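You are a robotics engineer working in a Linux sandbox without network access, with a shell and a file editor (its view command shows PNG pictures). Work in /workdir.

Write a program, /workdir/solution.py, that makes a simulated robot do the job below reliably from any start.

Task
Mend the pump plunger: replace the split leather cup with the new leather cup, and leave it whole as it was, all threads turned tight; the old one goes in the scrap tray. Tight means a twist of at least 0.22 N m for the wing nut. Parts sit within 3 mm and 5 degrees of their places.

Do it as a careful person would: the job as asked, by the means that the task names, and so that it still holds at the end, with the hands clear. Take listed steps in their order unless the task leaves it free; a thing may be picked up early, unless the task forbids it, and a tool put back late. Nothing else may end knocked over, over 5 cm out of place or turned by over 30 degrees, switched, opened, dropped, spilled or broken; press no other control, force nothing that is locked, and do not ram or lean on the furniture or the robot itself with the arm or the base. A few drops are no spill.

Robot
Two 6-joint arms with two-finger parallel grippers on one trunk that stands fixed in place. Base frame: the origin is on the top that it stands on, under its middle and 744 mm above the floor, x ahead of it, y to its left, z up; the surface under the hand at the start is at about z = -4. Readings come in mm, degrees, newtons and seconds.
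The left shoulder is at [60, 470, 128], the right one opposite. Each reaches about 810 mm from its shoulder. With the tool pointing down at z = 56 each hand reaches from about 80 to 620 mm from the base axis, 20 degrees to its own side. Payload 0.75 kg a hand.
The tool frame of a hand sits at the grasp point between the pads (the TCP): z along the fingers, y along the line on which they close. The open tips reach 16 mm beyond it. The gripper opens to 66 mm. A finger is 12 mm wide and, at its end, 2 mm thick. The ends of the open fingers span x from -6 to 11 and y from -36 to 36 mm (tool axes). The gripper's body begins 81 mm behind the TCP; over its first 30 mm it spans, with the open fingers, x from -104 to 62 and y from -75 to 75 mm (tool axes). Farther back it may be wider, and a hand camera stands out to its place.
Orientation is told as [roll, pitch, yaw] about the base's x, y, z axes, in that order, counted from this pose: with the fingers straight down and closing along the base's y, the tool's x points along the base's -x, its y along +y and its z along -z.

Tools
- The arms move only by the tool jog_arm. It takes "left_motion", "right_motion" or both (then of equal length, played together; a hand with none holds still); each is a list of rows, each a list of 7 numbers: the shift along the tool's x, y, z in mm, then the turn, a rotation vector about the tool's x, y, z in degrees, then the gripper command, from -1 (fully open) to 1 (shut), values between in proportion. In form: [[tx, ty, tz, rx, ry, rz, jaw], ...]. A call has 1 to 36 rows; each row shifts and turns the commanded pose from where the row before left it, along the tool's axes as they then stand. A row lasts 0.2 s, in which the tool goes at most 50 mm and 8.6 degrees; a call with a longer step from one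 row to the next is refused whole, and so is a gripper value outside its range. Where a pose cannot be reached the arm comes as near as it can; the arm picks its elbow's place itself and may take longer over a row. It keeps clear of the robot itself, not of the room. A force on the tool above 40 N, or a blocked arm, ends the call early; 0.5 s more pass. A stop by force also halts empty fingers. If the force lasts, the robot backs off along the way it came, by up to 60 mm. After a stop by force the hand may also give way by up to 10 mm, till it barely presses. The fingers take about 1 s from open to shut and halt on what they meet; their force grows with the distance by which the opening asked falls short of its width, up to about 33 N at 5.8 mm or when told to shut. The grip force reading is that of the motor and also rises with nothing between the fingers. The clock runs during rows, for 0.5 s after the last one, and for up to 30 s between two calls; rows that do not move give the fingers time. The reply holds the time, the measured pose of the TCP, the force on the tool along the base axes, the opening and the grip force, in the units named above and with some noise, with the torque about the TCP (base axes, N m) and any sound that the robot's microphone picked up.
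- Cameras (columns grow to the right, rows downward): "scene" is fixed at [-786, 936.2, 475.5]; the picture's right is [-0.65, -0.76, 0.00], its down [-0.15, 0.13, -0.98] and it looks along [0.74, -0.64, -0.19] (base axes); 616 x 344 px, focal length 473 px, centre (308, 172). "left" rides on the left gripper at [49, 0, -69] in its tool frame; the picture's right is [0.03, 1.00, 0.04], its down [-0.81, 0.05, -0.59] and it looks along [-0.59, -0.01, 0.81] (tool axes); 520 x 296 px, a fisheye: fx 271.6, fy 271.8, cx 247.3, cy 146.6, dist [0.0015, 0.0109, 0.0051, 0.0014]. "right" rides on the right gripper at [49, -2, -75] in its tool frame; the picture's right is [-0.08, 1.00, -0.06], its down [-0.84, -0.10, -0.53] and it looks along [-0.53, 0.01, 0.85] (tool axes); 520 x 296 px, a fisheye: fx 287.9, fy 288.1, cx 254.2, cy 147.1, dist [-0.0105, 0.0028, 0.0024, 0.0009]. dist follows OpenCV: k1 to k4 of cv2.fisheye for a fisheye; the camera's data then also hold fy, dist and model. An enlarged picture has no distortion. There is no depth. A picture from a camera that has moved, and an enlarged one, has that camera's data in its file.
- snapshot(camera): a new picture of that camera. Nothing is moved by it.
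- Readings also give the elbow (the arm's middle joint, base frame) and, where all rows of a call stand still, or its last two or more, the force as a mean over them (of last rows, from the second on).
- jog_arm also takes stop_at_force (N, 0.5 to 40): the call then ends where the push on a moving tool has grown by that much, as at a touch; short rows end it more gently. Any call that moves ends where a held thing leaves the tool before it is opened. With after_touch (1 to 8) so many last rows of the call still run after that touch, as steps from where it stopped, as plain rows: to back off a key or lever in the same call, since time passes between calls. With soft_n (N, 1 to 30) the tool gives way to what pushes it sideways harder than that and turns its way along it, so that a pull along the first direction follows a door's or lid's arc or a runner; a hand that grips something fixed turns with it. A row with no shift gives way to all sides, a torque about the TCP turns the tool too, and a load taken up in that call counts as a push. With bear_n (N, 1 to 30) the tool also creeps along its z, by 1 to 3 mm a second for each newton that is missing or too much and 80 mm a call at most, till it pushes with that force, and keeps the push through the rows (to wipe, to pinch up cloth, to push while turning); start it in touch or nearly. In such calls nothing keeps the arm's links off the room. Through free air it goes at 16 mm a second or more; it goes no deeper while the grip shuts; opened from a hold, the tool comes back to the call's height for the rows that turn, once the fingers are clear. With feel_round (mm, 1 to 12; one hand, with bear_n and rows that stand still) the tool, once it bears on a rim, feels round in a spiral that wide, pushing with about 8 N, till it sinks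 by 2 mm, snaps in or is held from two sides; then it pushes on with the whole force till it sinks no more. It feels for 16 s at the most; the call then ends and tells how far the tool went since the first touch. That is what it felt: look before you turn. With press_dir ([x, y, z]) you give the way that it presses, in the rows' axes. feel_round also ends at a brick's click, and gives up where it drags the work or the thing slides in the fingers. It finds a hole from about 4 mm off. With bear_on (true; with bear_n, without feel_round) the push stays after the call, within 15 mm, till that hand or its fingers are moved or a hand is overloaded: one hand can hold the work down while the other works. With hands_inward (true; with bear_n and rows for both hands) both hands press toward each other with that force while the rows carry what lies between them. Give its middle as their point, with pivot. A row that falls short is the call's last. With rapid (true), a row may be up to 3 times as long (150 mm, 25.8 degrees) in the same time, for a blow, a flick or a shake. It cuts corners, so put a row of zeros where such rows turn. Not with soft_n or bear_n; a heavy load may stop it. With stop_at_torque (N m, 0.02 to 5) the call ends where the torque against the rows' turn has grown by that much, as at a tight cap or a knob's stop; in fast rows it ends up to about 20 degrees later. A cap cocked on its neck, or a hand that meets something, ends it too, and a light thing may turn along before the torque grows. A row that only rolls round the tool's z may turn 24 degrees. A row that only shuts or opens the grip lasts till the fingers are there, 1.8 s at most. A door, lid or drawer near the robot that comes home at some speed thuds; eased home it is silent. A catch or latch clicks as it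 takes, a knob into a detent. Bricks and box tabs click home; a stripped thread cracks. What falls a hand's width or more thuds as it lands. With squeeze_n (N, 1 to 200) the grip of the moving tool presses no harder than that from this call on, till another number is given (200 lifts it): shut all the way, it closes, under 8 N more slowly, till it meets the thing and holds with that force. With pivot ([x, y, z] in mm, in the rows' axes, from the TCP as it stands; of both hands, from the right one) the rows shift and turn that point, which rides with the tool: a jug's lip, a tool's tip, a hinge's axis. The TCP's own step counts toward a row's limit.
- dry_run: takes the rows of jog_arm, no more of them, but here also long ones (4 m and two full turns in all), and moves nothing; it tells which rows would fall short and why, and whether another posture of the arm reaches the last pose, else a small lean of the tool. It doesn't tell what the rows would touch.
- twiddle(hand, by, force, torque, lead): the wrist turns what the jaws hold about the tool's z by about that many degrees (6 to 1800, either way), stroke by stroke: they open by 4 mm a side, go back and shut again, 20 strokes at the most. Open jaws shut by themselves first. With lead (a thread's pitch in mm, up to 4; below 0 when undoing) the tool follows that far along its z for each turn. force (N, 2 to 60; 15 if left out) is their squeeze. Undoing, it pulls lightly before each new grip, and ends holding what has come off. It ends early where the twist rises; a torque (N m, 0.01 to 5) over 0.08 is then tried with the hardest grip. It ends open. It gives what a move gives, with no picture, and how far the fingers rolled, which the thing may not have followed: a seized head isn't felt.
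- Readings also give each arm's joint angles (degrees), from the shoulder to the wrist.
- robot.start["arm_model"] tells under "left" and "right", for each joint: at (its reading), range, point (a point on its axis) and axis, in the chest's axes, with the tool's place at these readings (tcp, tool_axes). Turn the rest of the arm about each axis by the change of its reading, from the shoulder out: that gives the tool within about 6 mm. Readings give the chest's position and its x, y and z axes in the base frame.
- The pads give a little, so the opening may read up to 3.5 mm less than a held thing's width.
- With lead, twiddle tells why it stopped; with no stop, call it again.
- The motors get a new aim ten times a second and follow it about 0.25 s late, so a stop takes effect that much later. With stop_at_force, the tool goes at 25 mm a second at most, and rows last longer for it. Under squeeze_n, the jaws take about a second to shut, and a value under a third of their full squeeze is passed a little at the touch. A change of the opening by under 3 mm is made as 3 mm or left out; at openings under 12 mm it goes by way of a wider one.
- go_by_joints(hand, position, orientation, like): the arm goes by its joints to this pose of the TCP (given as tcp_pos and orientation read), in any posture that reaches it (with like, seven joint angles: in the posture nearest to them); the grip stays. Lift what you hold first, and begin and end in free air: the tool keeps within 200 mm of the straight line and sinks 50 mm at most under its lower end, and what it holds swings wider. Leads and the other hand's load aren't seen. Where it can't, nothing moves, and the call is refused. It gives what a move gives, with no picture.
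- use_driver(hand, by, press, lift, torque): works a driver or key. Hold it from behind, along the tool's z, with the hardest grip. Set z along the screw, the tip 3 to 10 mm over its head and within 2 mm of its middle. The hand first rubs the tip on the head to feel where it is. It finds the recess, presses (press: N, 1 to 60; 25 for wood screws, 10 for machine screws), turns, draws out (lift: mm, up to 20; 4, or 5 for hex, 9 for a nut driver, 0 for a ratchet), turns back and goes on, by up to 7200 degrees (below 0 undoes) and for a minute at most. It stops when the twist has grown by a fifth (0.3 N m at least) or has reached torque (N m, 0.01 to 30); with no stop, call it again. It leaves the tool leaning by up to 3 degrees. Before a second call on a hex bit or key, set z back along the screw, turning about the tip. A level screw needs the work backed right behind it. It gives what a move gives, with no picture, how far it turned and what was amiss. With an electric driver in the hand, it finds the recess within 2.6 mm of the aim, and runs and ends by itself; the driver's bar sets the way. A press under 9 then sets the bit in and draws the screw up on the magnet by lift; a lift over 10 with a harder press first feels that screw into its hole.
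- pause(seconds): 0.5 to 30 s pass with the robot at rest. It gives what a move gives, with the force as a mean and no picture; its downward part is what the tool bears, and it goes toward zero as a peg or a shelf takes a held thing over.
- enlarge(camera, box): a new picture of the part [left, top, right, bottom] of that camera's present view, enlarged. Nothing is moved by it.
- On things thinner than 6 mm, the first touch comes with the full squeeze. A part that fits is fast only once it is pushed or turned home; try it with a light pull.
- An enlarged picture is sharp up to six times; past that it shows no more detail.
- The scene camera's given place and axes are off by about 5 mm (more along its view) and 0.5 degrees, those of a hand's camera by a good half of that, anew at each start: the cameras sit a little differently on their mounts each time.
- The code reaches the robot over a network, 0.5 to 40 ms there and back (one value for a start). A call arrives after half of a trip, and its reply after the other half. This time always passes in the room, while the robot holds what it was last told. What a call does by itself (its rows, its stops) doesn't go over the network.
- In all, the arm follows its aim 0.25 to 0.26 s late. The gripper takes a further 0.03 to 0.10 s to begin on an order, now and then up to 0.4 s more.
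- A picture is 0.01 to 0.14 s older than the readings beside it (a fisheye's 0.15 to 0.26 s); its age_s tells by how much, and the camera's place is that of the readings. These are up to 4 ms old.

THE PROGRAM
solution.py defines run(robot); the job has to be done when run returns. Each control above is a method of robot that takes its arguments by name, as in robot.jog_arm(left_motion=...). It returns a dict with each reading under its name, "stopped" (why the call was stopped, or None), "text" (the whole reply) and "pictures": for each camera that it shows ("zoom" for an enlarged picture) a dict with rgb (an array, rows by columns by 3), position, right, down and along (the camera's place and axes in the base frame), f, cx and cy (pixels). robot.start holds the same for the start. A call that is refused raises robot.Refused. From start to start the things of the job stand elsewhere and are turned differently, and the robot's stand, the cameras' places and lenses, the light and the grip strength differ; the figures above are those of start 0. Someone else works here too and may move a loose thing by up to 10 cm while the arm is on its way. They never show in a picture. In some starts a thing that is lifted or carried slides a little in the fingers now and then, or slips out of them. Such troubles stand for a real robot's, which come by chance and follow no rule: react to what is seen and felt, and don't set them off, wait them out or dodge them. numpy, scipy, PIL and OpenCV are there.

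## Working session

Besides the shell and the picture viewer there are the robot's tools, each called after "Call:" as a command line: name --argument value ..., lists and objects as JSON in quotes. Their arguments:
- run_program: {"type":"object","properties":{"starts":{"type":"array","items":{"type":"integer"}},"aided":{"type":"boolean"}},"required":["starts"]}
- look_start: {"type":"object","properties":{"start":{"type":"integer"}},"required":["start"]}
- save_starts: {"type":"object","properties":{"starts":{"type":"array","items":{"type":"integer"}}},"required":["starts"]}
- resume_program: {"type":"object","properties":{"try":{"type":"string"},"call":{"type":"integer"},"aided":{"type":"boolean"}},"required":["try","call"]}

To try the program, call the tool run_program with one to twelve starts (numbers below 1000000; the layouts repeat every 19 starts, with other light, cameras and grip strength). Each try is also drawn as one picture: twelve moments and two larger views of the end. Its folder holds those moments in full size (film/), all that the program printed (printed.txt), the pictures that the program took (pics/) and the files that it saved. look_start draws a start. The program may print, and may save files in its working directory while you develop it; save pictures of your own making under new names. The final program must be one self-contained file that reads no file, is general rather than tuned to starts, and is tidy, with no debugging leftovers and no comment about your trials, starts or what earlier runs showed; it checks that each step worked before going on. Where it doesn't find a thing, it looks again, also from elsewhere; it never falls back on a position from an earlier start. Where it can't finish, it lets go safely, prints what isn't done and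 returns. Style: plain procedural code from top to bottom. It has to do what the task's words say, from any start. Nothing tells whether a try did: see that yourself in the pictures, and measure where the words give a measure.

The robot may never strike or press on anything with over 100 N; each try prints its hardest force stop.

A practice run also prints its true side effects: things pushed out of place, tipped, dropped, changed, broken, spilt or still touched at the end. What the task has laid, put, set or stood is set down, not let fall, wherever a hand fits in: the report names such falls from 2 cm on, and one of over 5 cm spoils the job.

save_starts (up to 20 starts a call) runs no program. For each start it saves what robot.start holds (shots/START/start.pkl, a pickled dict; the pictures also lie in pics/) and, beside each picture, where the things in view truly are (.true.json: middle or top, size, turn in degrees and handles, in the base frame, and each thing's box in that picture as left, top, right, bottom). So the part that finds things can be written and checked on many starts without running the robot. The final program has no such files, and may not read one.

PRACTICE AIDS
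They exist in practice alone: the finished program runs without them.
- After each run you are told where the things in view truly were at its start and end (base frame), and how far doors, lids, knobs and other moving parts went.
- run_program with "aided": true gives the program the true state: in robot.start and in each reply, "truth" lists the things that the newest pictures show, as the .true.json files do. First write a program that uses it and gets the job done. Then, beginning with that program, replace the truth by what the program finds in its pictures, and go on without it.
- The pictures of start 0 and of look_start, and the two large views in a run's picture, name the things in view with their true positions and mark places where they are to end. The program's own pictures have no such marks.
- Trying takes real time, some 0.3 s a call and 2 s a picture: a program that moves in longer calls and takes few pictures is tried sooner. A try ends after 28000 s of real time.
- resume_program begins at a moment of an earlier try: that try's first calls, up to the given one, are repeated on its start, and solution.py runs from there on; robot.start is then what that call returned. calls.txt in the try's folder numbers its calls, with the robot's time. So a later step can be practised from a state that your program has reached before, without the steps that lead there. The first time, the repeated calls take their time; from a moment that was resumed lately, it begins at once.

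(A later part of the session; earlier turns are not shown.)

View /workdir/pics/m1.png

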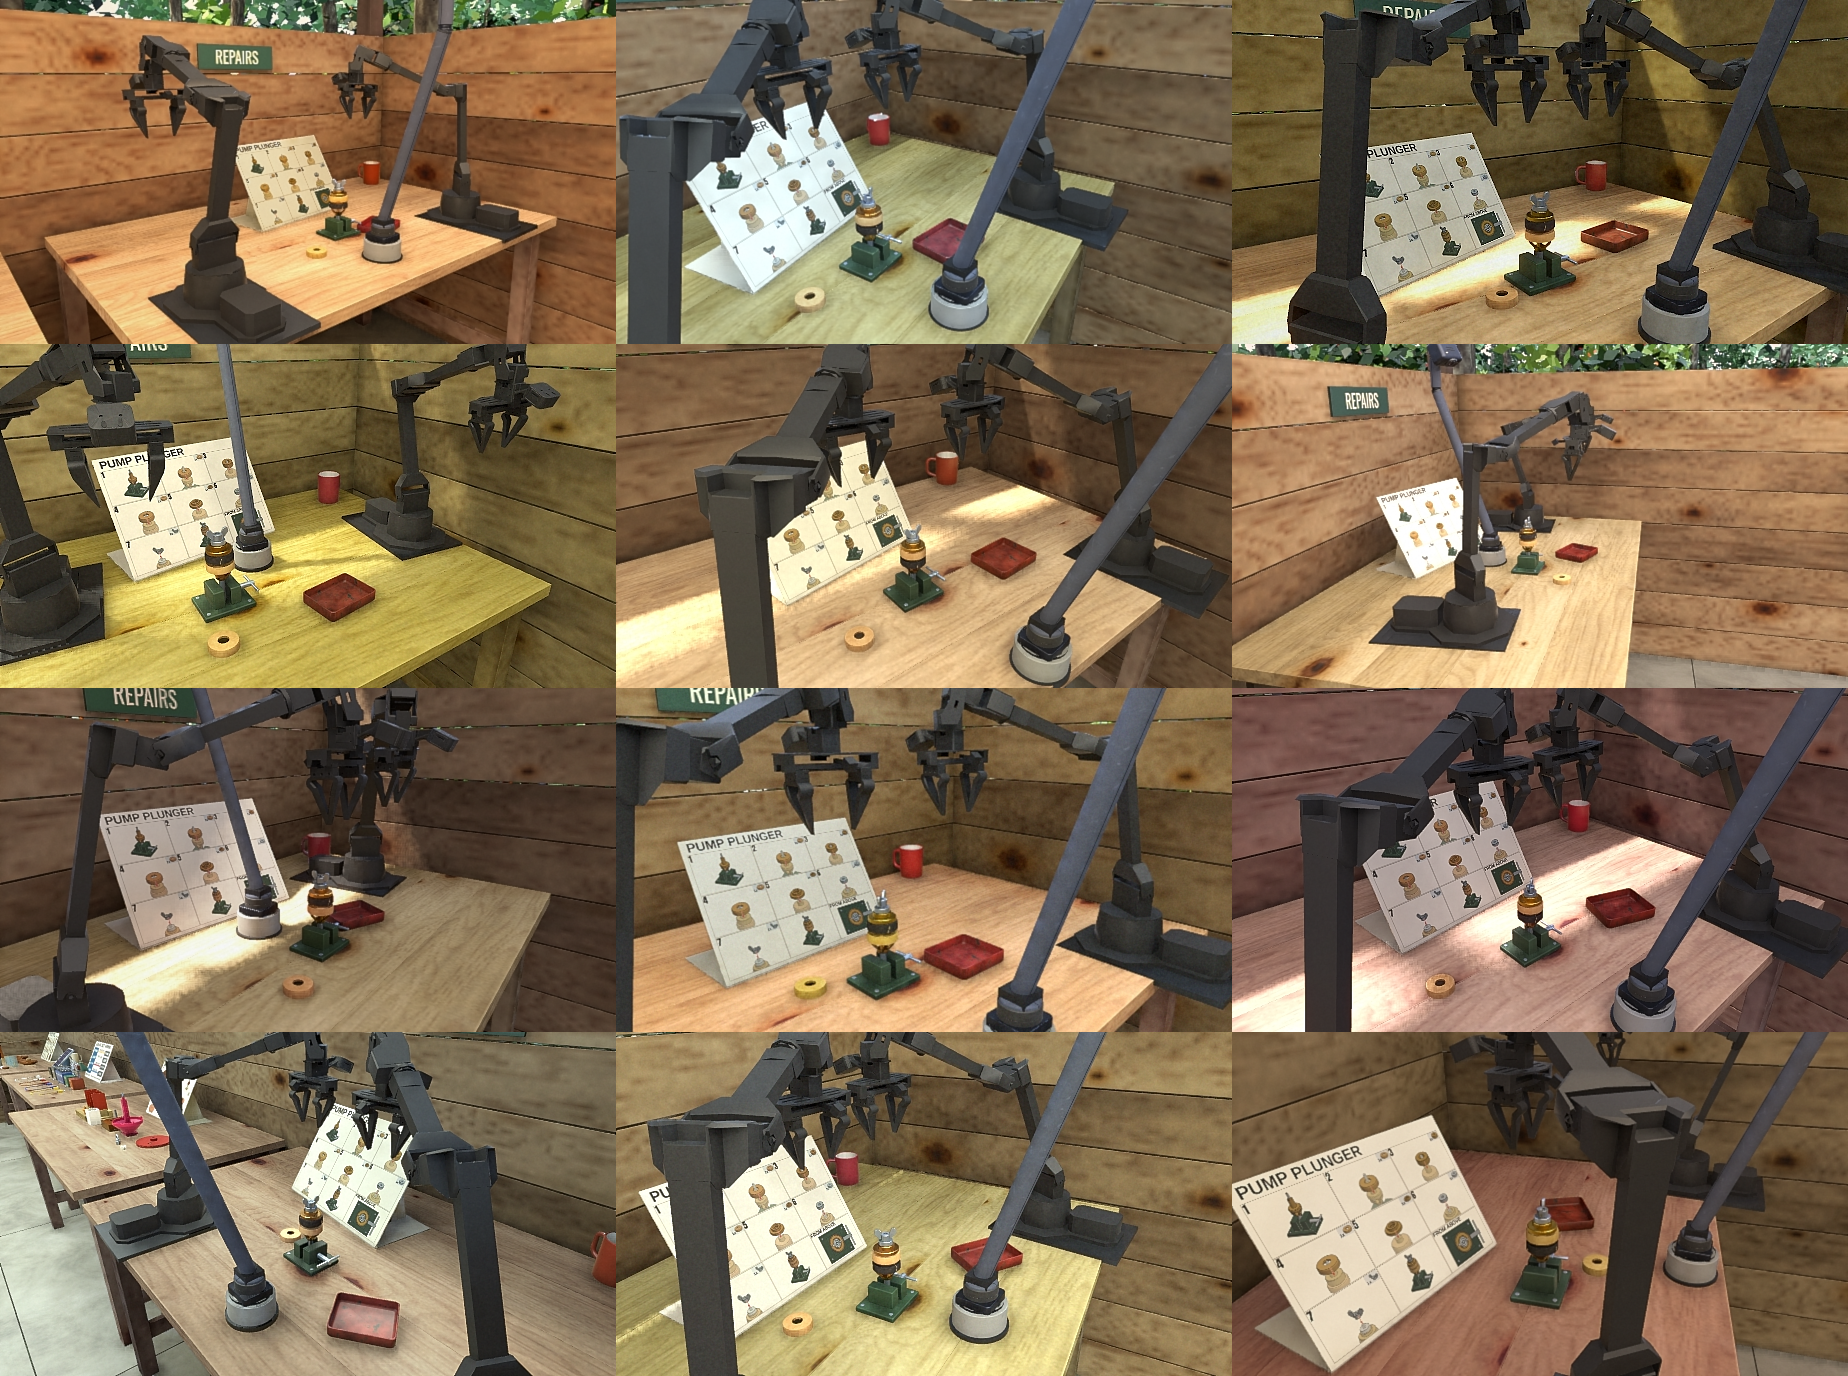

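```bash
cd /workdir; python3 -c "
from PIL import Image
W=Image.new('RGB',(616*3,344*3))
for i,s in enumerate(range(12,20)):
    W.paste(Image.open(f'/workdir/shots/{s}/pics/000_scene.png'),(616*(i%3),344*(i//3)))
W.save('/workdir/pics/m2.png')
"
python3 -c "
import json,pickle
import numpy as np
np.set_printoptions(precision=3,suppress=True,linewidth=200)
for s in range(20):
    T={}
    for c in ['scene','left','right']:
        d=json.load(open(f'shots/{s}/pics/000_{c}.true.json'))
        for t in d['things']: T[t['name']]=t
    p=pickle.load(open(f'shots/{s}/start.pkl','rb'))
    print(s,[ (k,T[k].get('centre'),T[k]['yaw']) for k in T if k in('scrap tray','plunger leaflet','shed mug')])
    for h in ['left','right']:
        A=np.array(p['arm_model'][h]['tool_axes']); c=p['pictures'][h]
        print('     ',h,A@(c['position']-np.array(p[h+'_tcp_pos'])),A@c['along'],c['f'],c['rgb'].shape,p[h+'_orientation'],p['arm_model'][h]['point'][1])
"; pip list 2>/dev/null | head -40
```

```text
0 [('plunger leaflet', [489.0, -58.0, 124.0], -82.0), ('scrap tray', [156.0, -165.0, 8.0], -71.0)]
      left [ 49.353  -1.299 -69.41 ] [-0.592 -0.016  0.806] 271.6 (296, 520, 3) [0.0, 0.5, -0.3] [60.0, 470.0, 0.0]
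      right [ 49.804  -1.939 -75.729] [-0.534  0.013  0.846] 287.9 (296, 520, 3) [-0.3, 0.3, 0.0] [60.0, -470.0, 0.0]
1 [('plunger leaflet', [463.0, 5.0, 132.0], -80.0), ('scrap tray', [128.0, -164.0, 11.0], -95.0)]
      left [ 55.259  -2.361 -75.295] [-0.511  0.031  0.859] 256.6 (296, 520, 3) [0.7, 0.3, 0.0] [60.0, 470.0, 0.0]
      right [ 52.39    0.908 -73.734] [-0.633  0.008  0.774] 290.1 (296, 520, 3) [-0.6, 0.3, 0.1] [60.0, -470.0, 0.0]
2 [('scrap tray', [338.0, -215.0, 3.0], -83.0), ('plunger leaflet', [531.0, 182.0, 116.0], -73.0)]
      left [ 55.372  -6.338 -75.332] [-0.537  0.045  0.842] 279.5 (296, 520, 3) [0.6, 0.4, 0.0] [60.0, 470.0, 0.0]
      right [ 49.689   3.476 -74.827] [-0.569 -0.06   0.82 ] 258.7 (296, 520, 3) [-0.7, 0.4, 0.0] [60.0, -470.0, 0.0]
3 []
      left [ 50.881  -7.316 -75.097] [-0.568 -0.032  0.823] 277.3 (296, 520, 3) [0.1, 0.4, 0.1] [60.0, 470.0, 0.0]
      right [ 49.439   1.473 -74.86 ] [-0.558 -0.031  0.829] 274.6 (296, 520, 3) [-0.4, 0.4, 0.1] [60.0, -470.0, 0.0]
4 [('scrap tray', [253.0, -218.0, 11.0], -91.0), ('plunger leaflet', [574.0, 82.0, 129.0], -83.0)]
      left [ 46.433  -1.707 -72.505] [-0.598  0.001  0.801] 282.1 (296, 520, 3) [0.6, 0.3, 0.0] [60.0, 470.0, 0.0]
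      right [ 55.223   0.328 -73.417] [-0.59  -0.082  0.803] 250.3 (296, 520, 3) [-0.6, 0.4, 0.1] [60.0, -470.0, 0.0]
5 []
      left [ 54.404  -8.459 -71.037] [-0.585  0.095  0.806] 253.7 (296, 520, 3) [0.1, 0.4, 0.1] [60.0, 470.0, 0.0]
      right [ 49.977  -1.197 -71.969] [-0.581 -0.067  0.811] 266.6 (296, 520, 3) [-0.4, 0.4, 0.0] [60.0, -470.0, 0.0]
6 [('scrap tray', [160.0, 170.0, 8.0], 62.0)]
      left [ 46.129  -2.473 -69.711] [-0.618  0.106  0.779] 261.9 (296, 520, 3) [0.6, 0.3, 0.0] [60.0, 470.0, 0.0]
      right [ 57.102   6.346 -75.706] [-0.519 -0.03   0.854] 261.3 (296, 520, 3) [-0.5, 0.5, 0.0] [60.0, -470.0, 0.0]
7 [('scrap tray', [250.0, -158.0, 11.0], -89.0), ('plunger leaflet', [575.0, 47.0, 123.0], -84.0)]
      left [ 50.637   0.758 -73.701] [-0.623 -0.029  0.782] 266.9 (296, 520, 3) [0.7, 0.3, -0.1] [60.0, 470.0, 0.0]
      right [ 50.318   0.607 -70.313] [-0.631 -0.098  0.77 ] 273.2 (296, 520, 3) [-0.6, 0.3, -0.1] [60.0, -470.0, 0.0]
8 [('scrap tray', [253.0, -235.0, 9.0], -106.0), ('plunger leaflet', [556.0, 55.0, 127.0], -80.0)]
      left [ 49.375  -1.229 -75.205] [-0.603  0.076  0.794] 284.9 (296, 520, 3) [0.6, 0.4, 0.0] [60.0, 470.0, 0.0]
      right [ 55.021   0.604 -75.338] [-0.596  0.002  0.803] 263.1 (296, 520, 3) [-0.8, 0.4, 0.0] [60.0, -470.0, 0.0]
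9 [('plunger leaflet', [509.0, 213.0, 129.0], -98.0), ('scrap tray', [158.0, -166.0, 2.0], -54.0)]
      left [ 46.152  -2.667 -70.827] [-0.636  0.067  0.769] 261.7 (296, 520, 3) [0.5, 0.4, -0.1] [60.0, 470.0, 0.0]
      right [ 51.267   9.187 -70.488] [-0.534  0.015  0.845] 262.0 (296, 520, 3) [-0.7, 0.4, -0.1] [60.0, -470.0, 0.0]
10 [('plunger leaflet', [443.0, 103.0, 122.0], -86.0), ('scrap tray', [96.0, -214.0, 5.0], -118.0)]
      left [ 49.915  -1.282 -72.833] [-0.557  0.008  0.83 ] 291.5 (296, 520, 3) [0.5, 0.3, -0.1] [60.0, 470.0, 0.0]
      right [ 45.514   6.617 -71.313] [-0.606  0.008  0.796] 273.1 (296, 520, 3) [-0.7, 0.3, 0.1] [60.0, -470.0, 0.0]
11 [('plunger leaflet', [554.0, 250.0, 134.0], -99.0)]
      left [ 49.404   1.361 -71.712] [-0.611  0.076  0.788] 274.6 (296, 520, 3) [0.5, 0.3, 0.0] [60.0, 470.0, 0.0]
      right [ 53.365  -1.21  -73.571] [-0.526 -0.045  0.85 ] 277.8 (296, 520, 3) [0.0, 0.4, 0.3] [60.0, -470.0, 0.0]
12 [('scrap tray', [158.0, -144.0, 8.0], -112.0), ('plunger leaflet', [533.0, 78.0, 133.0], -91.0)]
      left [ 53.008  -4.697 -74.348] [-0.628  0.08   0.774] 280.6 (296, 520, 3) [0.4, 0.3, 0.0] [60.0, 470.0, 0.0]
      right [ 46.059   3.087 -70.285] [-0.534  0.022  0.845] 268.6 (296, 520, 3) [-0.7, 0.5, 0.0] [60.0, -470.0, 0.0]
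13 [('plunger leaflet', [320.0, 88.0, 121.0], -82.0), ('shed mug', [540.0, -540.0, 48.0], 11.0), ('scrap tray', [164.0, -215.0, 8.0], -104.0)]
      left [ 55.668  -0.1   -73.476] [-0.612  0.068  0.788] 246.8 (296, 520, 3) [0.6, 0.4, 0.0] [60.0, 470.0, 0.0]
      right [ 52.965   9.486 -71.536] [-0.512 -0.095  0.854] 262.4 (296, 520, 3) [0.0, 0.4, 0.2] [60.0, -470.0, 0.0]
14 [('plunger leaflet', [502.0, -79.0, 127.0], -87.0), ('scrap tray', [127.0, -130.0, 7.0], -118.0)]
      left [ 47.66   -1.427 -72.815] [-0.604  0.065  0.794] 288.4 (296, 520, 3) [0.5, 0.4, 0.0] [60.0, 470.0, 0.0]
      right [ 53.254   3.037 -75.026] [-0.554 -0.092  0.827] 280.8 (296, 520, 3) [-0.7, 0.3, 0.0] [60.0, -470.0, 0.0]
15 []
      left [ 50.778  -1.633 -69.453] [-0.618  0.034  0.786] 257.6 (296, 520, 3) [0.0, 0.4, -0.1] [60.0, 470.0, 0.0]
      right [ 55.232   7.868 -76.1  ] [-0.506  0.036  0.862] 262.4 (296, 520, 3) [-0.4, 0.5, 0.0] [60.0, -470.0, 0.0]
16 []
      left [ 49.915  -1.417 -72.743] [-0.633  0.071  0.771] 283.1 (296, 520, 3) [0.0, 0.6, 0.0] [60.0, 470.0, 0.0]
      right [ 48.536   2.488 -70.233] [-0.625 -0.045  0.78 ] 283.2 (296, 520, 3) [-0.1, 0.4, 0.2] [60.0, -470.0, 0.0]
17 [('plunger leaflet', [491.0, -23.0, 127.0], -87.0)]
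      left [ 48.492  -4.819 -70.277] [-0.596 -0.016  0.803] 263.2 (296, 520, 3) [0.4, 0.3, 0.0] [60.0, 470.0, 0.0]
      right [ 51.865   8.391 -71.617] [-0.613 -0.083  0.785] 253.6 (296, 520, 3) [0.0, 0.3, 0.2] [60.0, -470.0, 0.0]
18 [('scrap tray', [141.0, -131.0, 12.0], -114.0), ('plunger leaflet', [538.0, -25.0, 138.0], -94.0)]
      left [ 51.534  -8.942 -74.848] [-0.566  0.102  0.818] 270.2 (296, 520, 3) [0.6, 0.5, -0.1] [60.0, 470.0, 0.0]
      right [ 52.94    5.407 -72.391] [-0.62  -0.003  0.784] 261.7 (296, 520, 3) [-0.8, 0.4, 0.0] [60.0, -470.0, 0.0]
19 [('plunger leaflet', [489.0, -58.0, 124.0], -82.0), ('scrap tray', [156.0, -165.0, 8.0], -71.0)]
      left [ 47.289 -10.1   -73.175] [-0.574  0.012  0.819] 278.4 (296, 520, 3) [0.1, 0.4, -0.3] [60.0, 470.0, 0.0]
      right [ 49.97    5.811 -75.743] [-0.587 -0.05   0.808] 267.5 (296, 520, 3) [-0.4, 0.4, -0.1] [60.0, -470.0, 0.0]
```

View /workdir/pics/m2.png

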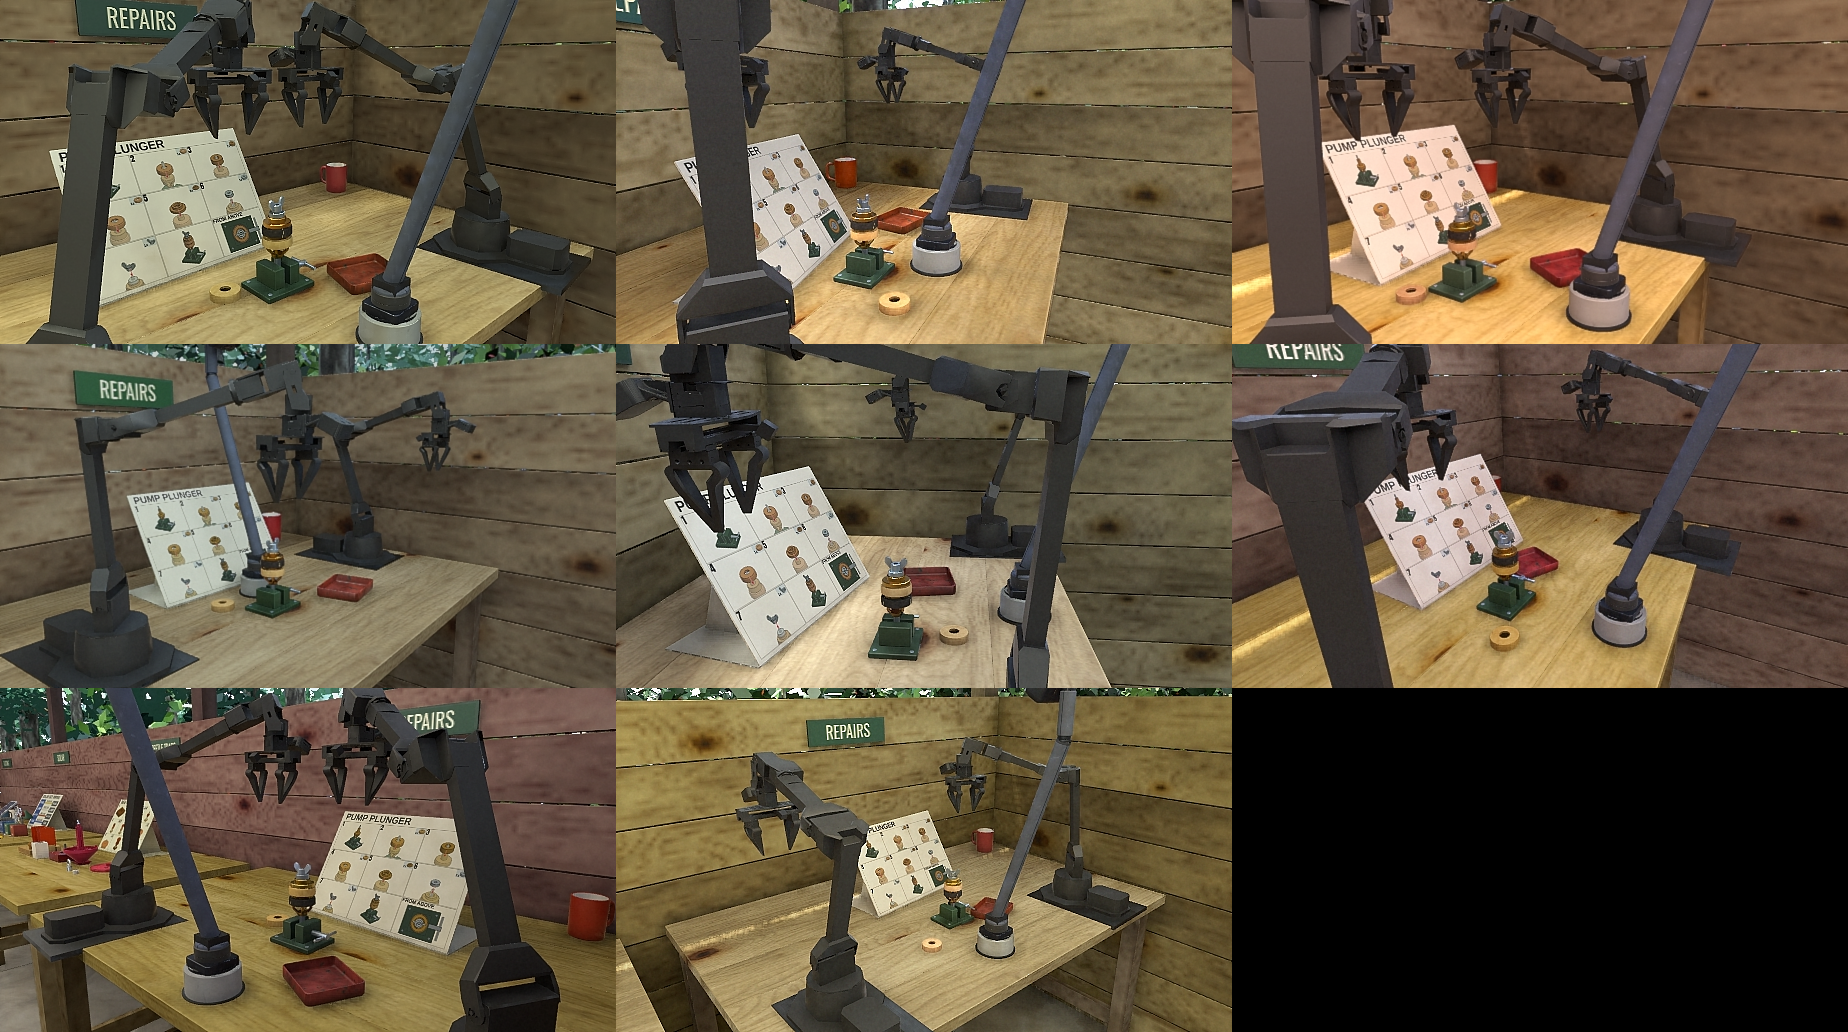

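```bash
cd /workdir; cat > solution.py <<'EOF'
import numpy as np
from PIL import Image
def run(robot):
    tr = robot.start["truth"]
    print(tr)
    sc = robot.start["pictures"]["scene"]
    def px(p):
        d=np.array(p)-sc["position"]; z=d@sc["along"]
        return sc["cx"]+sc["f"]*(d@sc["right"])/z, sc["cy"]+sc["f"]*(d@sc["down"])/z
    things = tr if isinstance(tr,list) else tr["things"]
    for t in things:
        if t["name"]=="plunger leaflet":
            u,v=px(t["centre"])
            r=robot.enlarge(camera="scene",box=[u-110,v-90,u+110,v+90])
            for du in (-45,45):
                for dv in (-35,35):
                    r=robot.enlarge(camera="scene",box=[u+du-55,v+dv-40,u+du+55,v+dv+40])
        if t["name"]=="brass follower":
            u,v=px(t["centre"])
            r=robot.enlarge(camera="scene",box=[u-30,v-30,u+30,v+40])
            r=robot.enlarge(camera="scene",box=[u-60,v-30,u+60,v+90])
        if t["name"]=="leather cup" and t["centre"][2]<30:
            u,v=px(t["centre"])
            r=robot.enlarge(camera="scene",box=[u-30,v-20,u+30,v+20])
    print(r["text"]); print(r.keys())
    print({k:(v if k!='rgb' else v.shape) for k,v in r["pictures"]["zoom"].items()})
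EOF
```

```text
(no output)
```

Call:
run_program --starts '[7]' --aided true

```text
start 7: the program ran to its end; ended at 0 s after 8 calls; force stops 0; side effects: none; picture: runs/002_start7/film.png
truly, at the start (base frame, mm): leather cup middle [295.0, 11.0, 92.0], turned -88.0 degrees; brass spacer middle [295.0, 11.0, 108.0], turned -88.0 degrees; leather cup middle [356.0, 128.0, 5.0], turned -139.0 degrees; brass follower middle [295.0, 11.0, 129.0], turned -88.0 degrees; steel collar middle [295.0, 11.0, 141.0], turned -88.0 degrees; wing nut middle [295.0, 11.0, 159.0], turned -53.0 degrees; split leather cup middle [295.0, 11.0, 113.0], turned -88.0 degrees; scrap top [250.0, -158.0, 2.0], turned -89.0 degrees; scrap tray middle [250.0, -158.0, 11.0], turned -89.0 degrees; plunger leaflet middle [575.0, 47.0, 123.0], turned -84.0 degrees
truly, at the end (base frame, mm): leather cup middle [295.0, 11.0, 92.0], turned -88.0 degrees; brass spacer middle [295.0, 11.0, 108.0], turned -88.0 degrees; leather cup middle [356.0, 128.0, 5.0], turned -139.0 degrees; brass follower middle [295.0, 11.0, 129.0], turned -88.0 degrees; steel collar middle [295.0, 11.0, 141.0], turned -88.0 degrees; wing nut middle [295.0, 11.0, 159.0], turned -53.0 degrees; split leather cup middle [295.0, 11.0, 113.0], turned -88.0 degrees; scrap top [250.0, -158.0, 2.0], turned -89.0 degrees; scrap tray middle [250.0, -158.0, 11.0], turned -89.0 degrees; plunger leaflet middle [575.0, 47.0, 123.0], turned -84.0 degrees
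[{'name': 'leather cup', 'centre': [295.0, 11.0, 92.0], 'size': [55.0, 55.0, 16.0], 'yaw': -88.0, 'tilt': 0, 'foot_top_z': [84.0, 99.0]}, {'name': 'brass spacer', 'centre': [295.0, 11.0, 108.0], 'size': [44.0, 44.0, 18.0], 'yaw': -88.0, 'tilt': 0, 'foot_top_z': [99.0, 117.0]}, {'name': 'leather cup', 'centre': [356.0, 128.0, 5.0], 'size': [55.0, 55.0, 16.0], 'yaw': -139.0, 'tilt': 0, 'foot_top_z': [-2.0, 13.0]}, {'name': 'brass follower', 'centre': [295.0, 11.0, 129.0], 'size': [49.0, 49.0, 16.0], 'yaw': -88.0, 'tilt': 0, 'foot_top_z': [121.0, 137.0]}, {'name': 'steel collar', 'centre': [295.0, 11.0, 141.0], 'size': [26.0, 26.0, 9.0], 'yaw': -88.0, 'tilt': 0, 'foot_top_z': [137.0, 145.0]}, {'name': 'wing nut', 'centre': [295.0, 11.0, 159.0], 'size': [43.0, 17.0, 23.0], 'yaw': -53.0, 'tilt': 0, 'foot_top_z': [148.0, 170.0]}, {'name': 'split leather cup', 'centre': [295.0, 11.0, 113.0], 'size': [55.0, 55.0, 16.0], 'yaw': -88.0, 'tilt': 0, 'foot_top_z': [105.0, 121.0]}, {'name': 'scrap', 'top': [250.0, -158.0, 2.0], 'size': [119.0, 109.0], 'yaw': -89.0}, {'name': 'scrap tray', 'centre': [250.0, -158.0, 11.0], 'size': [125.0, 116.0, 27.0], 'yaw': -89.0, 'tilt': 0, 'foot_top_z': [-2.0, 24.0]}, {'name': 'plunger leaflet', 'centre': [575.0, 47.0, 123.0], 'size': [397.0, 182.0, 251.0], 'yaw': -84.0, 'tilt': 0, 'foot_top_z': [-2.0, 248.0]}]
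4.30 times; it has an f, cx and cy of its own
dict_keys(['stopped', 'text', '4.30 times; it has an f, cx and cy of its own', 'truth', 'pictures'])
{'position': array([-342.4,  491.9,  429.1]), 'right': array([-0.6723, -0.7403,  0.    ]), 'down': array([-0.1792,  0.1628, -0.9702]), 'along': array([ 0.7183, -0.6523, -0.2421]), 'f': 2014.3, 'cx': 680.4, 'cy': -96.8, 'age_s': 0.031, 'rgb': (344, 616, 3)}
```

```bash
cd /workdir; ls -R runs | head -40; cat runs/002_start7/calls.txt; python3 -c "
from PIL import Image
import glob
fs=sorted(glob.glob('/workdir/runs/002_start7/pics/*zoom*.png'))
print(fs,[Image.open(f).size for f in fs])
W=Image.new('RGB',(616*3,344*3))
for i,f in enumerate(fs):
    W.paste(Image.open(f),(616*(i%3),344*(i//3)))
W.save('/workdir/pics/m3.png')
"
```

```text
runs:
002_start7

runs/002_start7:
calls.txt
film
film.png
pics
printed.txt
solution.py

runs/002_start7/film:
00_0s.png
01_0s.png
02_0s.png
03_0s.png
04_0s.png
05_0s.png
06_0s.png
07_0s.png
08_0s.png
09_0s.png
10_0s.png
11_0s.png

runs/002_start7/pics:
000_left.json
000_left.png
000_right.json
000_right.png
000_scene.json
000_scene.png
001_zoom.json
001_zoom.png
002_zoom.json
002_zoom.png
003_zoom.json
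003_zoom.png
004_zoom.json
004_zoom.png
1 0.0 s enlarge
2 0.0 s enlarge
3 0.0 s enlarge
4 0.0 s enlarge
5 0.0 s enlarge
6 0.1 s enlarge
7 0.1 s enlarge
8 0.1 s enlarge
['/workdir/runs/002_start7/pics/001_zoom.png', '/workdir/runs/002_start7/pics/002_zoom.png', '/workdir/runs/002_start7/pics/003_zoom.png', '/workdir/runs/002_start7/pics/004_zoom.png', '/workdir/runs/002_start7/pics/005_zoom.png', '/workdir/runs/002_start7/pics/006_zoom.png', '/workdir/runs/002_start7/pics/007_zoom.png', '/workdir/runs/002_start7/pics/008_zoom.png'] [(616, 344), (616, 344), (616, 344), (616, 344), (616, 344), (616, 344), (616, 344), (616, 344)]
```

View /workdir/pics/m3.png

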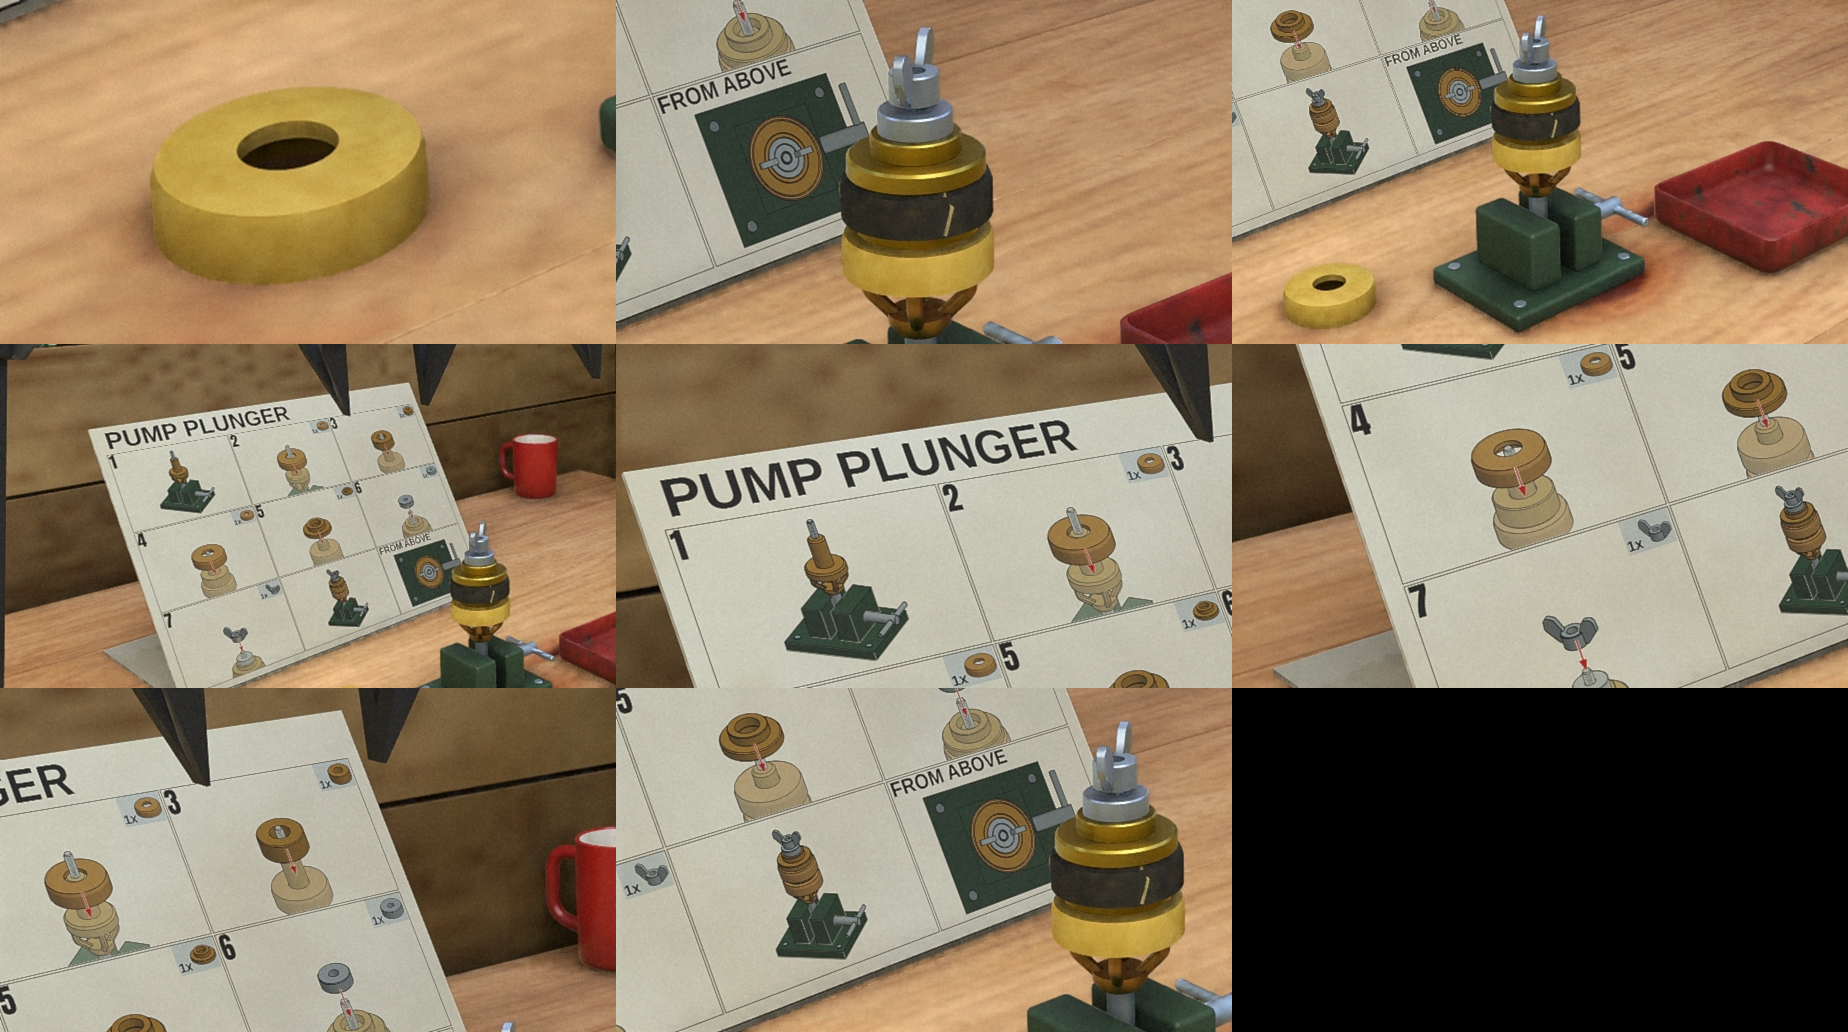

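```bash
cd /workdir; mkdir -p dev; cat > dev/lib0.py <<'EOF'
import time, pickle
import numpy as np
from scipy.spatial.transform import Rotation as Rot
np.set_printoptions(precision=2, suppress=True, linewidth=200)
DOWN = np.diag([-1.0, 1.0, -1.0])
S = {}
LOG = []
def call(name, **kw):
    t=time.time()
    r = getattr(S["robot"], name)(**kw)
    if "left_tcp_pos" in r or "right_tcp_pos" in r: S["r"] = {**S["r"], **r}
    LOG.append((name, kw, {k:v for k,v in r.items() if k!="pictures"}, time.time()-t, list(r.get("pictures",{}))))
    return r
def init(robot):
    S["robot"]=robot; S["r"]=robot.start; LOG.clear()
def save():
    pickle.dump(LOG,open("log.pkl","wb"))
def pose(h):
    r=S["r"]
    return np.array(r[h+"_tcp_pos"],float), Rot.from_euler("xyz", r[h+"_orientation"], degrees=True).as_matrix()@DOWN
def down(yaw, roll=0, pitch=0):
    return Rot.from_euler("xyz",[roll,pitch,yaw],degrees=True).as_matrix()@DOWN
def rows_to(h,p,R,jaw,step=30,turn=8):
    p0,R0=pose(h)
    if R is None: R=R0
    rv=Rot.from_matrix(R0.T@R).as_rotvec(degrees=True)
    d=np.asarray(p,float)-p0
    n=int(min(36,max(1,np.ceil(np.linalg.norm(d)/step),np.ceil(np.linalg.norm(rv)/turn))))
    rows=[]
    for i in range(n):
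        Ri=R0@Rot.from_rotvec(rv*i/n,degrees=True).as_matrix()
        rows.append([*map(float,Ri.T@d/n),*map(float,rv/n),jaw])
    return rows
def jog(h,rows,**kw):
    return call("jog_arm",**{h+"_motion":rows},**kw)
def err(h,p,R):
    p1,R1=pose(h)
    return np.asarray(p)-p1, Rot.from_matrix(R@R1.T).as_rotvec(degrees=True)
def go(h,p,R,jaw,n=1,step=30,v=True,**kw):
    for i in range(n):
        r=jog(h,rows_to(h,p,R,jaw,step),**kw)
        if v: print("go",np.asarray(p),"err",*err(h,p,R),"F",r[h+"_wrist_force"],"gap",r[h+"_finger_gap"],r["stopped"],"t",r["time"],"wall %.2f"%LOG[-1][3])
    return r
def truth(name,r=None):
    return [t for t in (r or S["robot"].start)["truth"] if t["name"]==name]
EOF
cat dev/lib0.py - > solution.py <<'EOF'
def run(robot):
    init(robot)
    import os; print(os.getcwd(), os.listdir("."))
    h="left"
    c=np.array(truth("wing nut")[0]["centre"])
    r=go("right",[250,-350,300],down(0),-1)
    print(r["text"]); print(list(r["pictures"]))
    for yaw in (0,):
        for dz in (110,70,40):
            go(h,c+[0,0,dz],down(yaw),-1,n=5)
            call("snapshot",camera=h); print(LOG[-1][3])
            call("enlarge",camera=h,box=[140,0,380,140]); print(LOG[-1][3])
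    for yaw in (-45,-90,45):
        go(h,c+[0,0,40],down(yaw),-1,n=3)
        call("snapshot",camera=h)
        call("enlarge",camera=h,box=[140,0,380,140])
    go(h,c+[-70,0,20],down(0),-1,n=3)
    call("snapshot",camera=h)
    call("enlarge",camera=h,box=[100,60,400,240])
    print(LOG[-1])
    save()
EOF
```

```text
(no output)
```

Call:
run_program --starts '[1]' --aided true

```text
start 1: the program ran to its end; ended at 29 s after 42 calls; force stops 0; side effects: none; picture: runs/003_start1/film.png
truly, at the start (base frame, mm): leather cup middle [229.0, 146.0, 7.0], turned -176.0 degrees; leather cup middle [222.0, -11.0, 114.0], turned -86.0 degrees; brass follower middle [222.0, -11.0, 129.0], turned -86.0 degrees; steel collar middle [222.0, -11.0, 141.0], turned -86.0 degrees; wing nut middle [222.0, -11.0, 158.0], turned -70.0 degrees; split leather cup middle [222.0, -11.0, 92.0], turned -86.0 degrees; scrap top [128.0, -164.0, 3.0], turned -95.0 degrees; plunger leaflet middle [463.0, 5.0, 132.0], turned -80.0 degrees; scrap tray middle [128.0, -164.0, 11.0], turned -95.0 degrees
truly, at the end (base frame, mm): leather cup middle [229.0, 146.0, 7.0], turned -176.0 degrees; leather cup middle [222.0, -11.0, 114.0], turned -86.0 degrees; brass follower middle [222.0, -11.0, 129.0], turned -86.0 degrees; steel collar middle [222.0, -11.0, 141.0], turned -86.0 degrees; wing nut middle [222.0, -11.0, 158.0], turned -70.0 degrees; split leather cup middle [222.0, -11.0, 92.0], turned -86.0 degrees; scrap top [128.0, -164.0, 3.0], turned -95.0 degrees; scrap tray middle [128.0, -164.0, 11.0], turned -95.0 degrees; plunger leaflet middle [463.0, 5.0, 132.0], turned -80.0 degrees
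] [ 0.21  0.21 -0.  ] F [-5.0, 13.7, -7.6] gap 65.9 None t 17.3 wall 0.39
go [222. -11. 198.] err [ 1.   1.6 -4.3] [ 0.9 -0.1 -0.2] F [1.5, -3.6, 3.0] gap 65.9 None t 19.1 wall 0.86
go [222. -11. 198.] err [-0.1  0.1 -2. ] [0.4 0.2 0.2] F [2.3, -6.4, 5.3] gap 65.9 None t 19.8 wall 0.39
go [222. -11. 198.] err [ 0.3 -1.3 -0.2] [-0.4  0.   0.2] F [-4.9, 16.1, -5.6] gap 65.9 None t 20.5 wall 0.39
go [222. -11. 198.] err [-0.5  1.3  1.2] [ 0.21 -0.21  0.6 ] F [2.3, -7.5, 7.0] gap 65.9 None t 24.5 wall 1.85
go [222. -11. 198.] err [-0.5 -0.3  1.2] [-0.28 -0.14 -0.4 ] F [-2.7, 7.2, -2.6] gap 65.9 None t 25.2 wall 0.49
go [222. -11. 198.] err [-0.2 -0.1  1.1] [-0.35  0.21 -0.2 ] F [1.8, -5.4, 4.7] gap 65.9 None t 25.9 wall 0.35
go [152. -11. 178.] err [-1.9  1.5 10.6] [-1.3  -0.31 -0.5 ] F [4.3, -18.8, 4.1] gap 65.9 None t 27.6 wall 0.97
go [152. -11. 178.] err [0.8 0.9 0.4] [0.  0.  0.4] F [3.5, -18.8, 3.8] gap 65.9 None t 28.3 wall 0.38
go [152. -11. 178.] err [ 0.9 -0.3 -0.2] [0.  0.1 0.5] F [4.5, -20.1, 4.5] gap 65.9 None t 29.1 wall 0.34
('enlarge', {'camera': 'left', 'box': [100, 60, 400, 240]}, {'stopped': None, 'text': '1.45 times; it has an f, cx and cy of its own', '1.45 times; it has an f, cx and cy of its own': '', 'truth': [{'name': 'leather cup', 'centre': [229.0, 146.0, 7.0], 'size': [54.0, 54.0, 16.0], 'yaw': -176.0, 'tilt': 0, 'foot_top_z': [-1.0, 15.0]}, {'name': 'leather cup', 'centre': [222.0, -11.0, 114.0], 'size': [54.0, 54.0, 16.0], 'yaw': -86.0, 'tilt': 0, 'foot_top_z': [106.0, 121.0]}, {'name': 'brass follower', 'centre': [222.0, -11.0, 129.0], 'size': [49.0, 49.0, 16.0], 'yaw': -86.0, 'tilt': 0, 'foot_top_z': [121.0, 137.0]}, {'name': 'steel collar', 'centre': [222.0, -11.0, 141.0], 'size': [26.0, 26.0, 9.0], 'yaw': -86.0, 'tilt': 0, 'foot_top_z': [137.0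, 146.0]}, {'name': 'wing nut', 'centre': [222.0, -11.0, 158.0], 'size': [42.0, 17.0, 22.0], 'yaw': -70.0, 'tilt': 0, 'foot_top_z': [147.0, 169.0]}, {'name': 'split leather cup', 'centre': [222.0, -11.0, 92.0], 'size': [54.0, 54.0, 16.0], 'yaw': -86.0, 'tilt': 0, 'foot_top_z': [85.0, 100.0]}, {'name': 'scrap', 'top': [128.0, -164.0, 3.0], 'size': [131.0, 101.0], 'yaw': -95.0}, {'name': 'scrap tray', 'centre': [128.0, -164.0, 11.0], 'size': [138.0, 107.0, 24.0], 'yaw': -95.0, 'tilt': 0, 'foot_top_z': [-1.0, 23.0]}, {'name': 'plunger leaflet', 'centre': [463.0, 5.0, 132.0], 'size': [422.0, 193.0, 266.0], 'yaw': -80.0, 'tilt': 0, 'foot_top_z': [-1.0, 266.0]}]}, 0.6328375339508057, ['zoom'])
```

```bash
cd /workdir; ls runs/003_start1 runs/003_start1/pics | tr '\n' ' '; head -n -1 runs/003_start1/printed.txt | cut -c1-160
cat > dev/mont.py <<'EOF'
import sys,glob
from PIL import Image, ImageDraw
out=sys.argv[1]; n=int(sys.argv[2]); fs=[]
for a in sys.argv[3:]: fs+=sorted(glob.glob(a))
ims=[Image.open(f).convert('RGB') for f in fs]
w=max(i.size[0] for i in ims); h=max(i.size[1] for i in ims)
W=Image.new('RGB',(w*n,h*((len(ims)+n-1)//n)))
for i,(f,im) in enumerate(zip(fs,ims)):
    ImageDraw.Draw(im).text((3,3),f.replace('runs/','').replace('/pics','')[-30:],fill=(0,255,255))
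    W.paste(im,(w*(i%n),h*(i//n)))
W.save(out)
EOF
python3 dev/mont.py pics/m4.png 3 'runs/003_start1/pics/*zoom.png' $(ls runs/003_start1/pics/*left.png | tail -5)
```

```text
runs/003_start1: calls.txt film film.png log.pkl pics printed.txt solution.py  runs/003_start1/pics: 000_left.json 000_left.png 000_right.json 000_right.png 000_scene.json 000_scene.png 008_left.json 008_left.png 009_zoom.json 009_zoom.png 016_left.json 016_left.png 017_zoom.json 017_zoom.png 023_left.json 023_left.png 024_zoom.json 024_zoom.png 029_left.json 029_left.png 030_zoom.json 030_zoom.png 034_left.json 034_left.png 035_zoom.json 035_zoom.png 040_left.json 040_left.png 041_zoom.json 041_zoom.png 045_left.json 045_left.png 046_zoom.json 046_zoom.png /workdir/runs/003_start1 ['.link', 'solution.py', 'printed.txt', 'pics']
go [ 250 -350  300] err [-1.4 -1.7  0. ] [-0.  -0.4  0.1] F [6.8, 4.6, 5.6] gap 65.9 None t 2.1 wall 1.16
time: 2.1
left_tcp_pos: [275.3, 93.7, 317.5]
left_orientation: [0.7, 0.3, 0.0]
left_wrist_force: [-1.0, 2.3, -2.4]
left_torque: [-0.26, -0.08, -0.04]
left_finger_gap: 65.9
left_grip_force: 0.0
left_joint angles: [60.3, 22.0, 0.0, 41.6, 0.0, 117.2, 60.2]
left_elbow: [143.1, 324.0, 384.1]
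right_tcp_pos: [251.4, -348.3, 300.0]
right_orientation: [0.0, 0.4, -0.1]
right_wrist_force: [6.8, 4.6, 5.6]
right_torque: [0.03, -0.2, -0.09]
right_finger_gap: 65.9
right_grip_force: 0.1
right_joint angles: [32.2, -23.1, 0.0, 99.1, 0.2, 104.3, 32.4]
right_elbow: [7.1, -504.1, 427.0]
right joints allow a turn about the tool's z of: [140.0, -200.0]
chest position: [0.0, 0.0, 128.0]
chest axes: [[1.0, 0.0, 0.0], [0.0, 1.0, 0.0], [0.0, 0.0, 1.0]]
[]
go [222. -11. 268.] err [ -8.3 -16.2  -9.6] [-0.   0.1 -0.2] F [-1.2, 4.2, -0.1] gap 65.9 None t 3.6 wall 0.82
go [222. -11. 268.] err [ -2.9 -10.6  -6.1] [0.3 0.1 0.2] F [-0.6, 2.4, 2.3] gap 65.9 None t 4.4 wall 0.40
go [222. -11. 268.] err [-0.8 -6.4 -1.5] [0.3 0.3 0.3] F [0.0, 1.2, 1.6] gap 65.9 None t 5.2 wall 0.45
go [222. -11. 268.] err [-1.8 -1.3 17.9] [-1.5 -0.3  0.3] F [4.2, -13.0, 2.0] gap 65.9 None t 5.9 wall 0.53
go [222. -11. 268.] err [-0.7 -2.4 13.3] [-1.2 -0.2 -0.2] F [0.3, 1.6, -5.2] gap 65.9 None t 6.6 wall 0.39
0.8411962985992432
0.7450385093688965
go [222. -11. 228.] err [ 0.   0.6 -0.1] [-0.2 -0.3 -0.1] F [8.1, -23.7, 8.7] gap 65.9 None t 7.5 wall 0.48
go [222. -11. 228.] err [0.7 0.5 1.1] [0. 0. 0.] F [8.1, -24.8, 9.4] gap 65.9 None t 8.2 wall 0.36
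go [222. -11. 228.] err [0.9 0.5 1.1] [0.2 0.1 0. ] F [3.4, -8.3, -0.6] gap 65.9 None t 9.0 wall 0.37
go [222. -11. 228.] err [1.  0.  0.9] [0. 0. 0.] F [-0.8, -1.3, -5.7] gap 65.9 None t 9.7 wall 0.37
go [222. -11. 228.] err [ 0.2 -0.8 -0.3] [-0.1 -0.  -0.1] F [-1.1, 0.9, -6.9] gap 65.9 None t 10.4 wall 0.36
0.8450648784637451
0.578930139541626
go [222. -11. 198.] err [-0.8  0.8 -3.2] [0.1 0.  0. ] F [7.5, -23.8, 6.8] gap 65.9 None t 11.3 wall 0.51
go [222. -11. 198.] err [-0.6  0.  -0.1] [0.2 0.  0. ] F [7.3, -23.4, 6.8] gap 65.9 None t 12.0 wall 0.39
go [222. -11. 198.] err [-1.1 -0.3 -0.1] [0.2 0.2 0.3] F [3.4, -11.2, 1.0] gap 65.9 None t 12.8 wall 0.37
go [222. -11. 198.] err [ 0.2 -1.1 -0.3] [-0.1 -0.2  0.3] F [-0.3, 1.7, -5.8] gap 65.9 None t 13.5 wall 0.36
go [222. -11. 198.] err [ 0.1 -0.6 -3.9] [ 0.2  0.1 -0.2] F [-2.6, 8.4, -7.4] gap 65.9 None t 14.2 wall 0.41
0.7245714664459229
0.6043801307678223
go [222. -11. 198.] err [ 0.   0.2 -0.1] [ 0.21  0.21 -0.4 ] F [6.9, -17.1, 5.9] gap 65.9 None t 15.9 wall 0.92
go [222. -11. 198.] err [ 0.4 -1.1 -0.8] [-0.14  0.14 -0.  ] F [-2.7, 9.7, -7.8] gap 65.9 None t 16.6 wall 0.53
go [222. -11. 198.] err [ 0.3 -0.4 -3.4] [ 0.21  0.21 -0.  ] F [-5.0, 13.7, -7.6] gap 65.9 None t 17.3 wall 0.39
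go [222. -11. 198.] err [ 1.   1.6 -4.3] [ 0.9 -0.1 -0.2] F [1.5, -3.6, 3.0] gap 65.9 None t 19.1 wall 0.86
go [222. -11. 198.] err [-0.1  0.1 -2. ] [0.4 0.2 0.2] F [2.3, -6.4, 5.3] gap 65.9 None t 19.8 wall 0.39
go [222. -11. 198.] err [ 0.3 -1.3 -0.2] [-0.4  0.   0.2] F [-4.9, 16.1, -5.6] gap 65.9 None t 20.5 wall 0.39
go [222. -11. 198.] err [-0.5  1.3  1.2] [ 0.21 -0.21  0.6 ] F [2.3, -7.5, 7.0] gap 65.9 None t 24.5 wall 1.85
go [222. -11. 198.] err [-0.5 -0.3  1.2] [-0.28 -0.14 -0.4 ] F [-2.7, 7.2, -2.6] gap 65.9 None t 25.2 wall 0.49
go [222. -11. 198.] err [-0.2 -0.1  1.1] [-0.35  0.21 -0.2 ] F [1.8, -5.4, 4.7] gap 65.9 None t 25.9 wall 0.35
go [152. -11. 178.] err [-1.9  1.5 10.6] [-1.3  -0.31 -0.5 ] F [4.3, -18.8, 4.1] gap 65.9 None t 27.6 wall 0.97
go [152. -11. 178.] err [0.8 0.9 0.4] [0.  0.  0.4] F [3.5, -18.8, 3.8] gap 65.9 None t 28.3 wall 0.38
go [152. -11. 178.] err [ 0.9 -0.3 -0.2] [0.  0.1 0.5] F [4.5, -20.1, 4.5] gap 65.9 None t 29.1 wall 0.34
```

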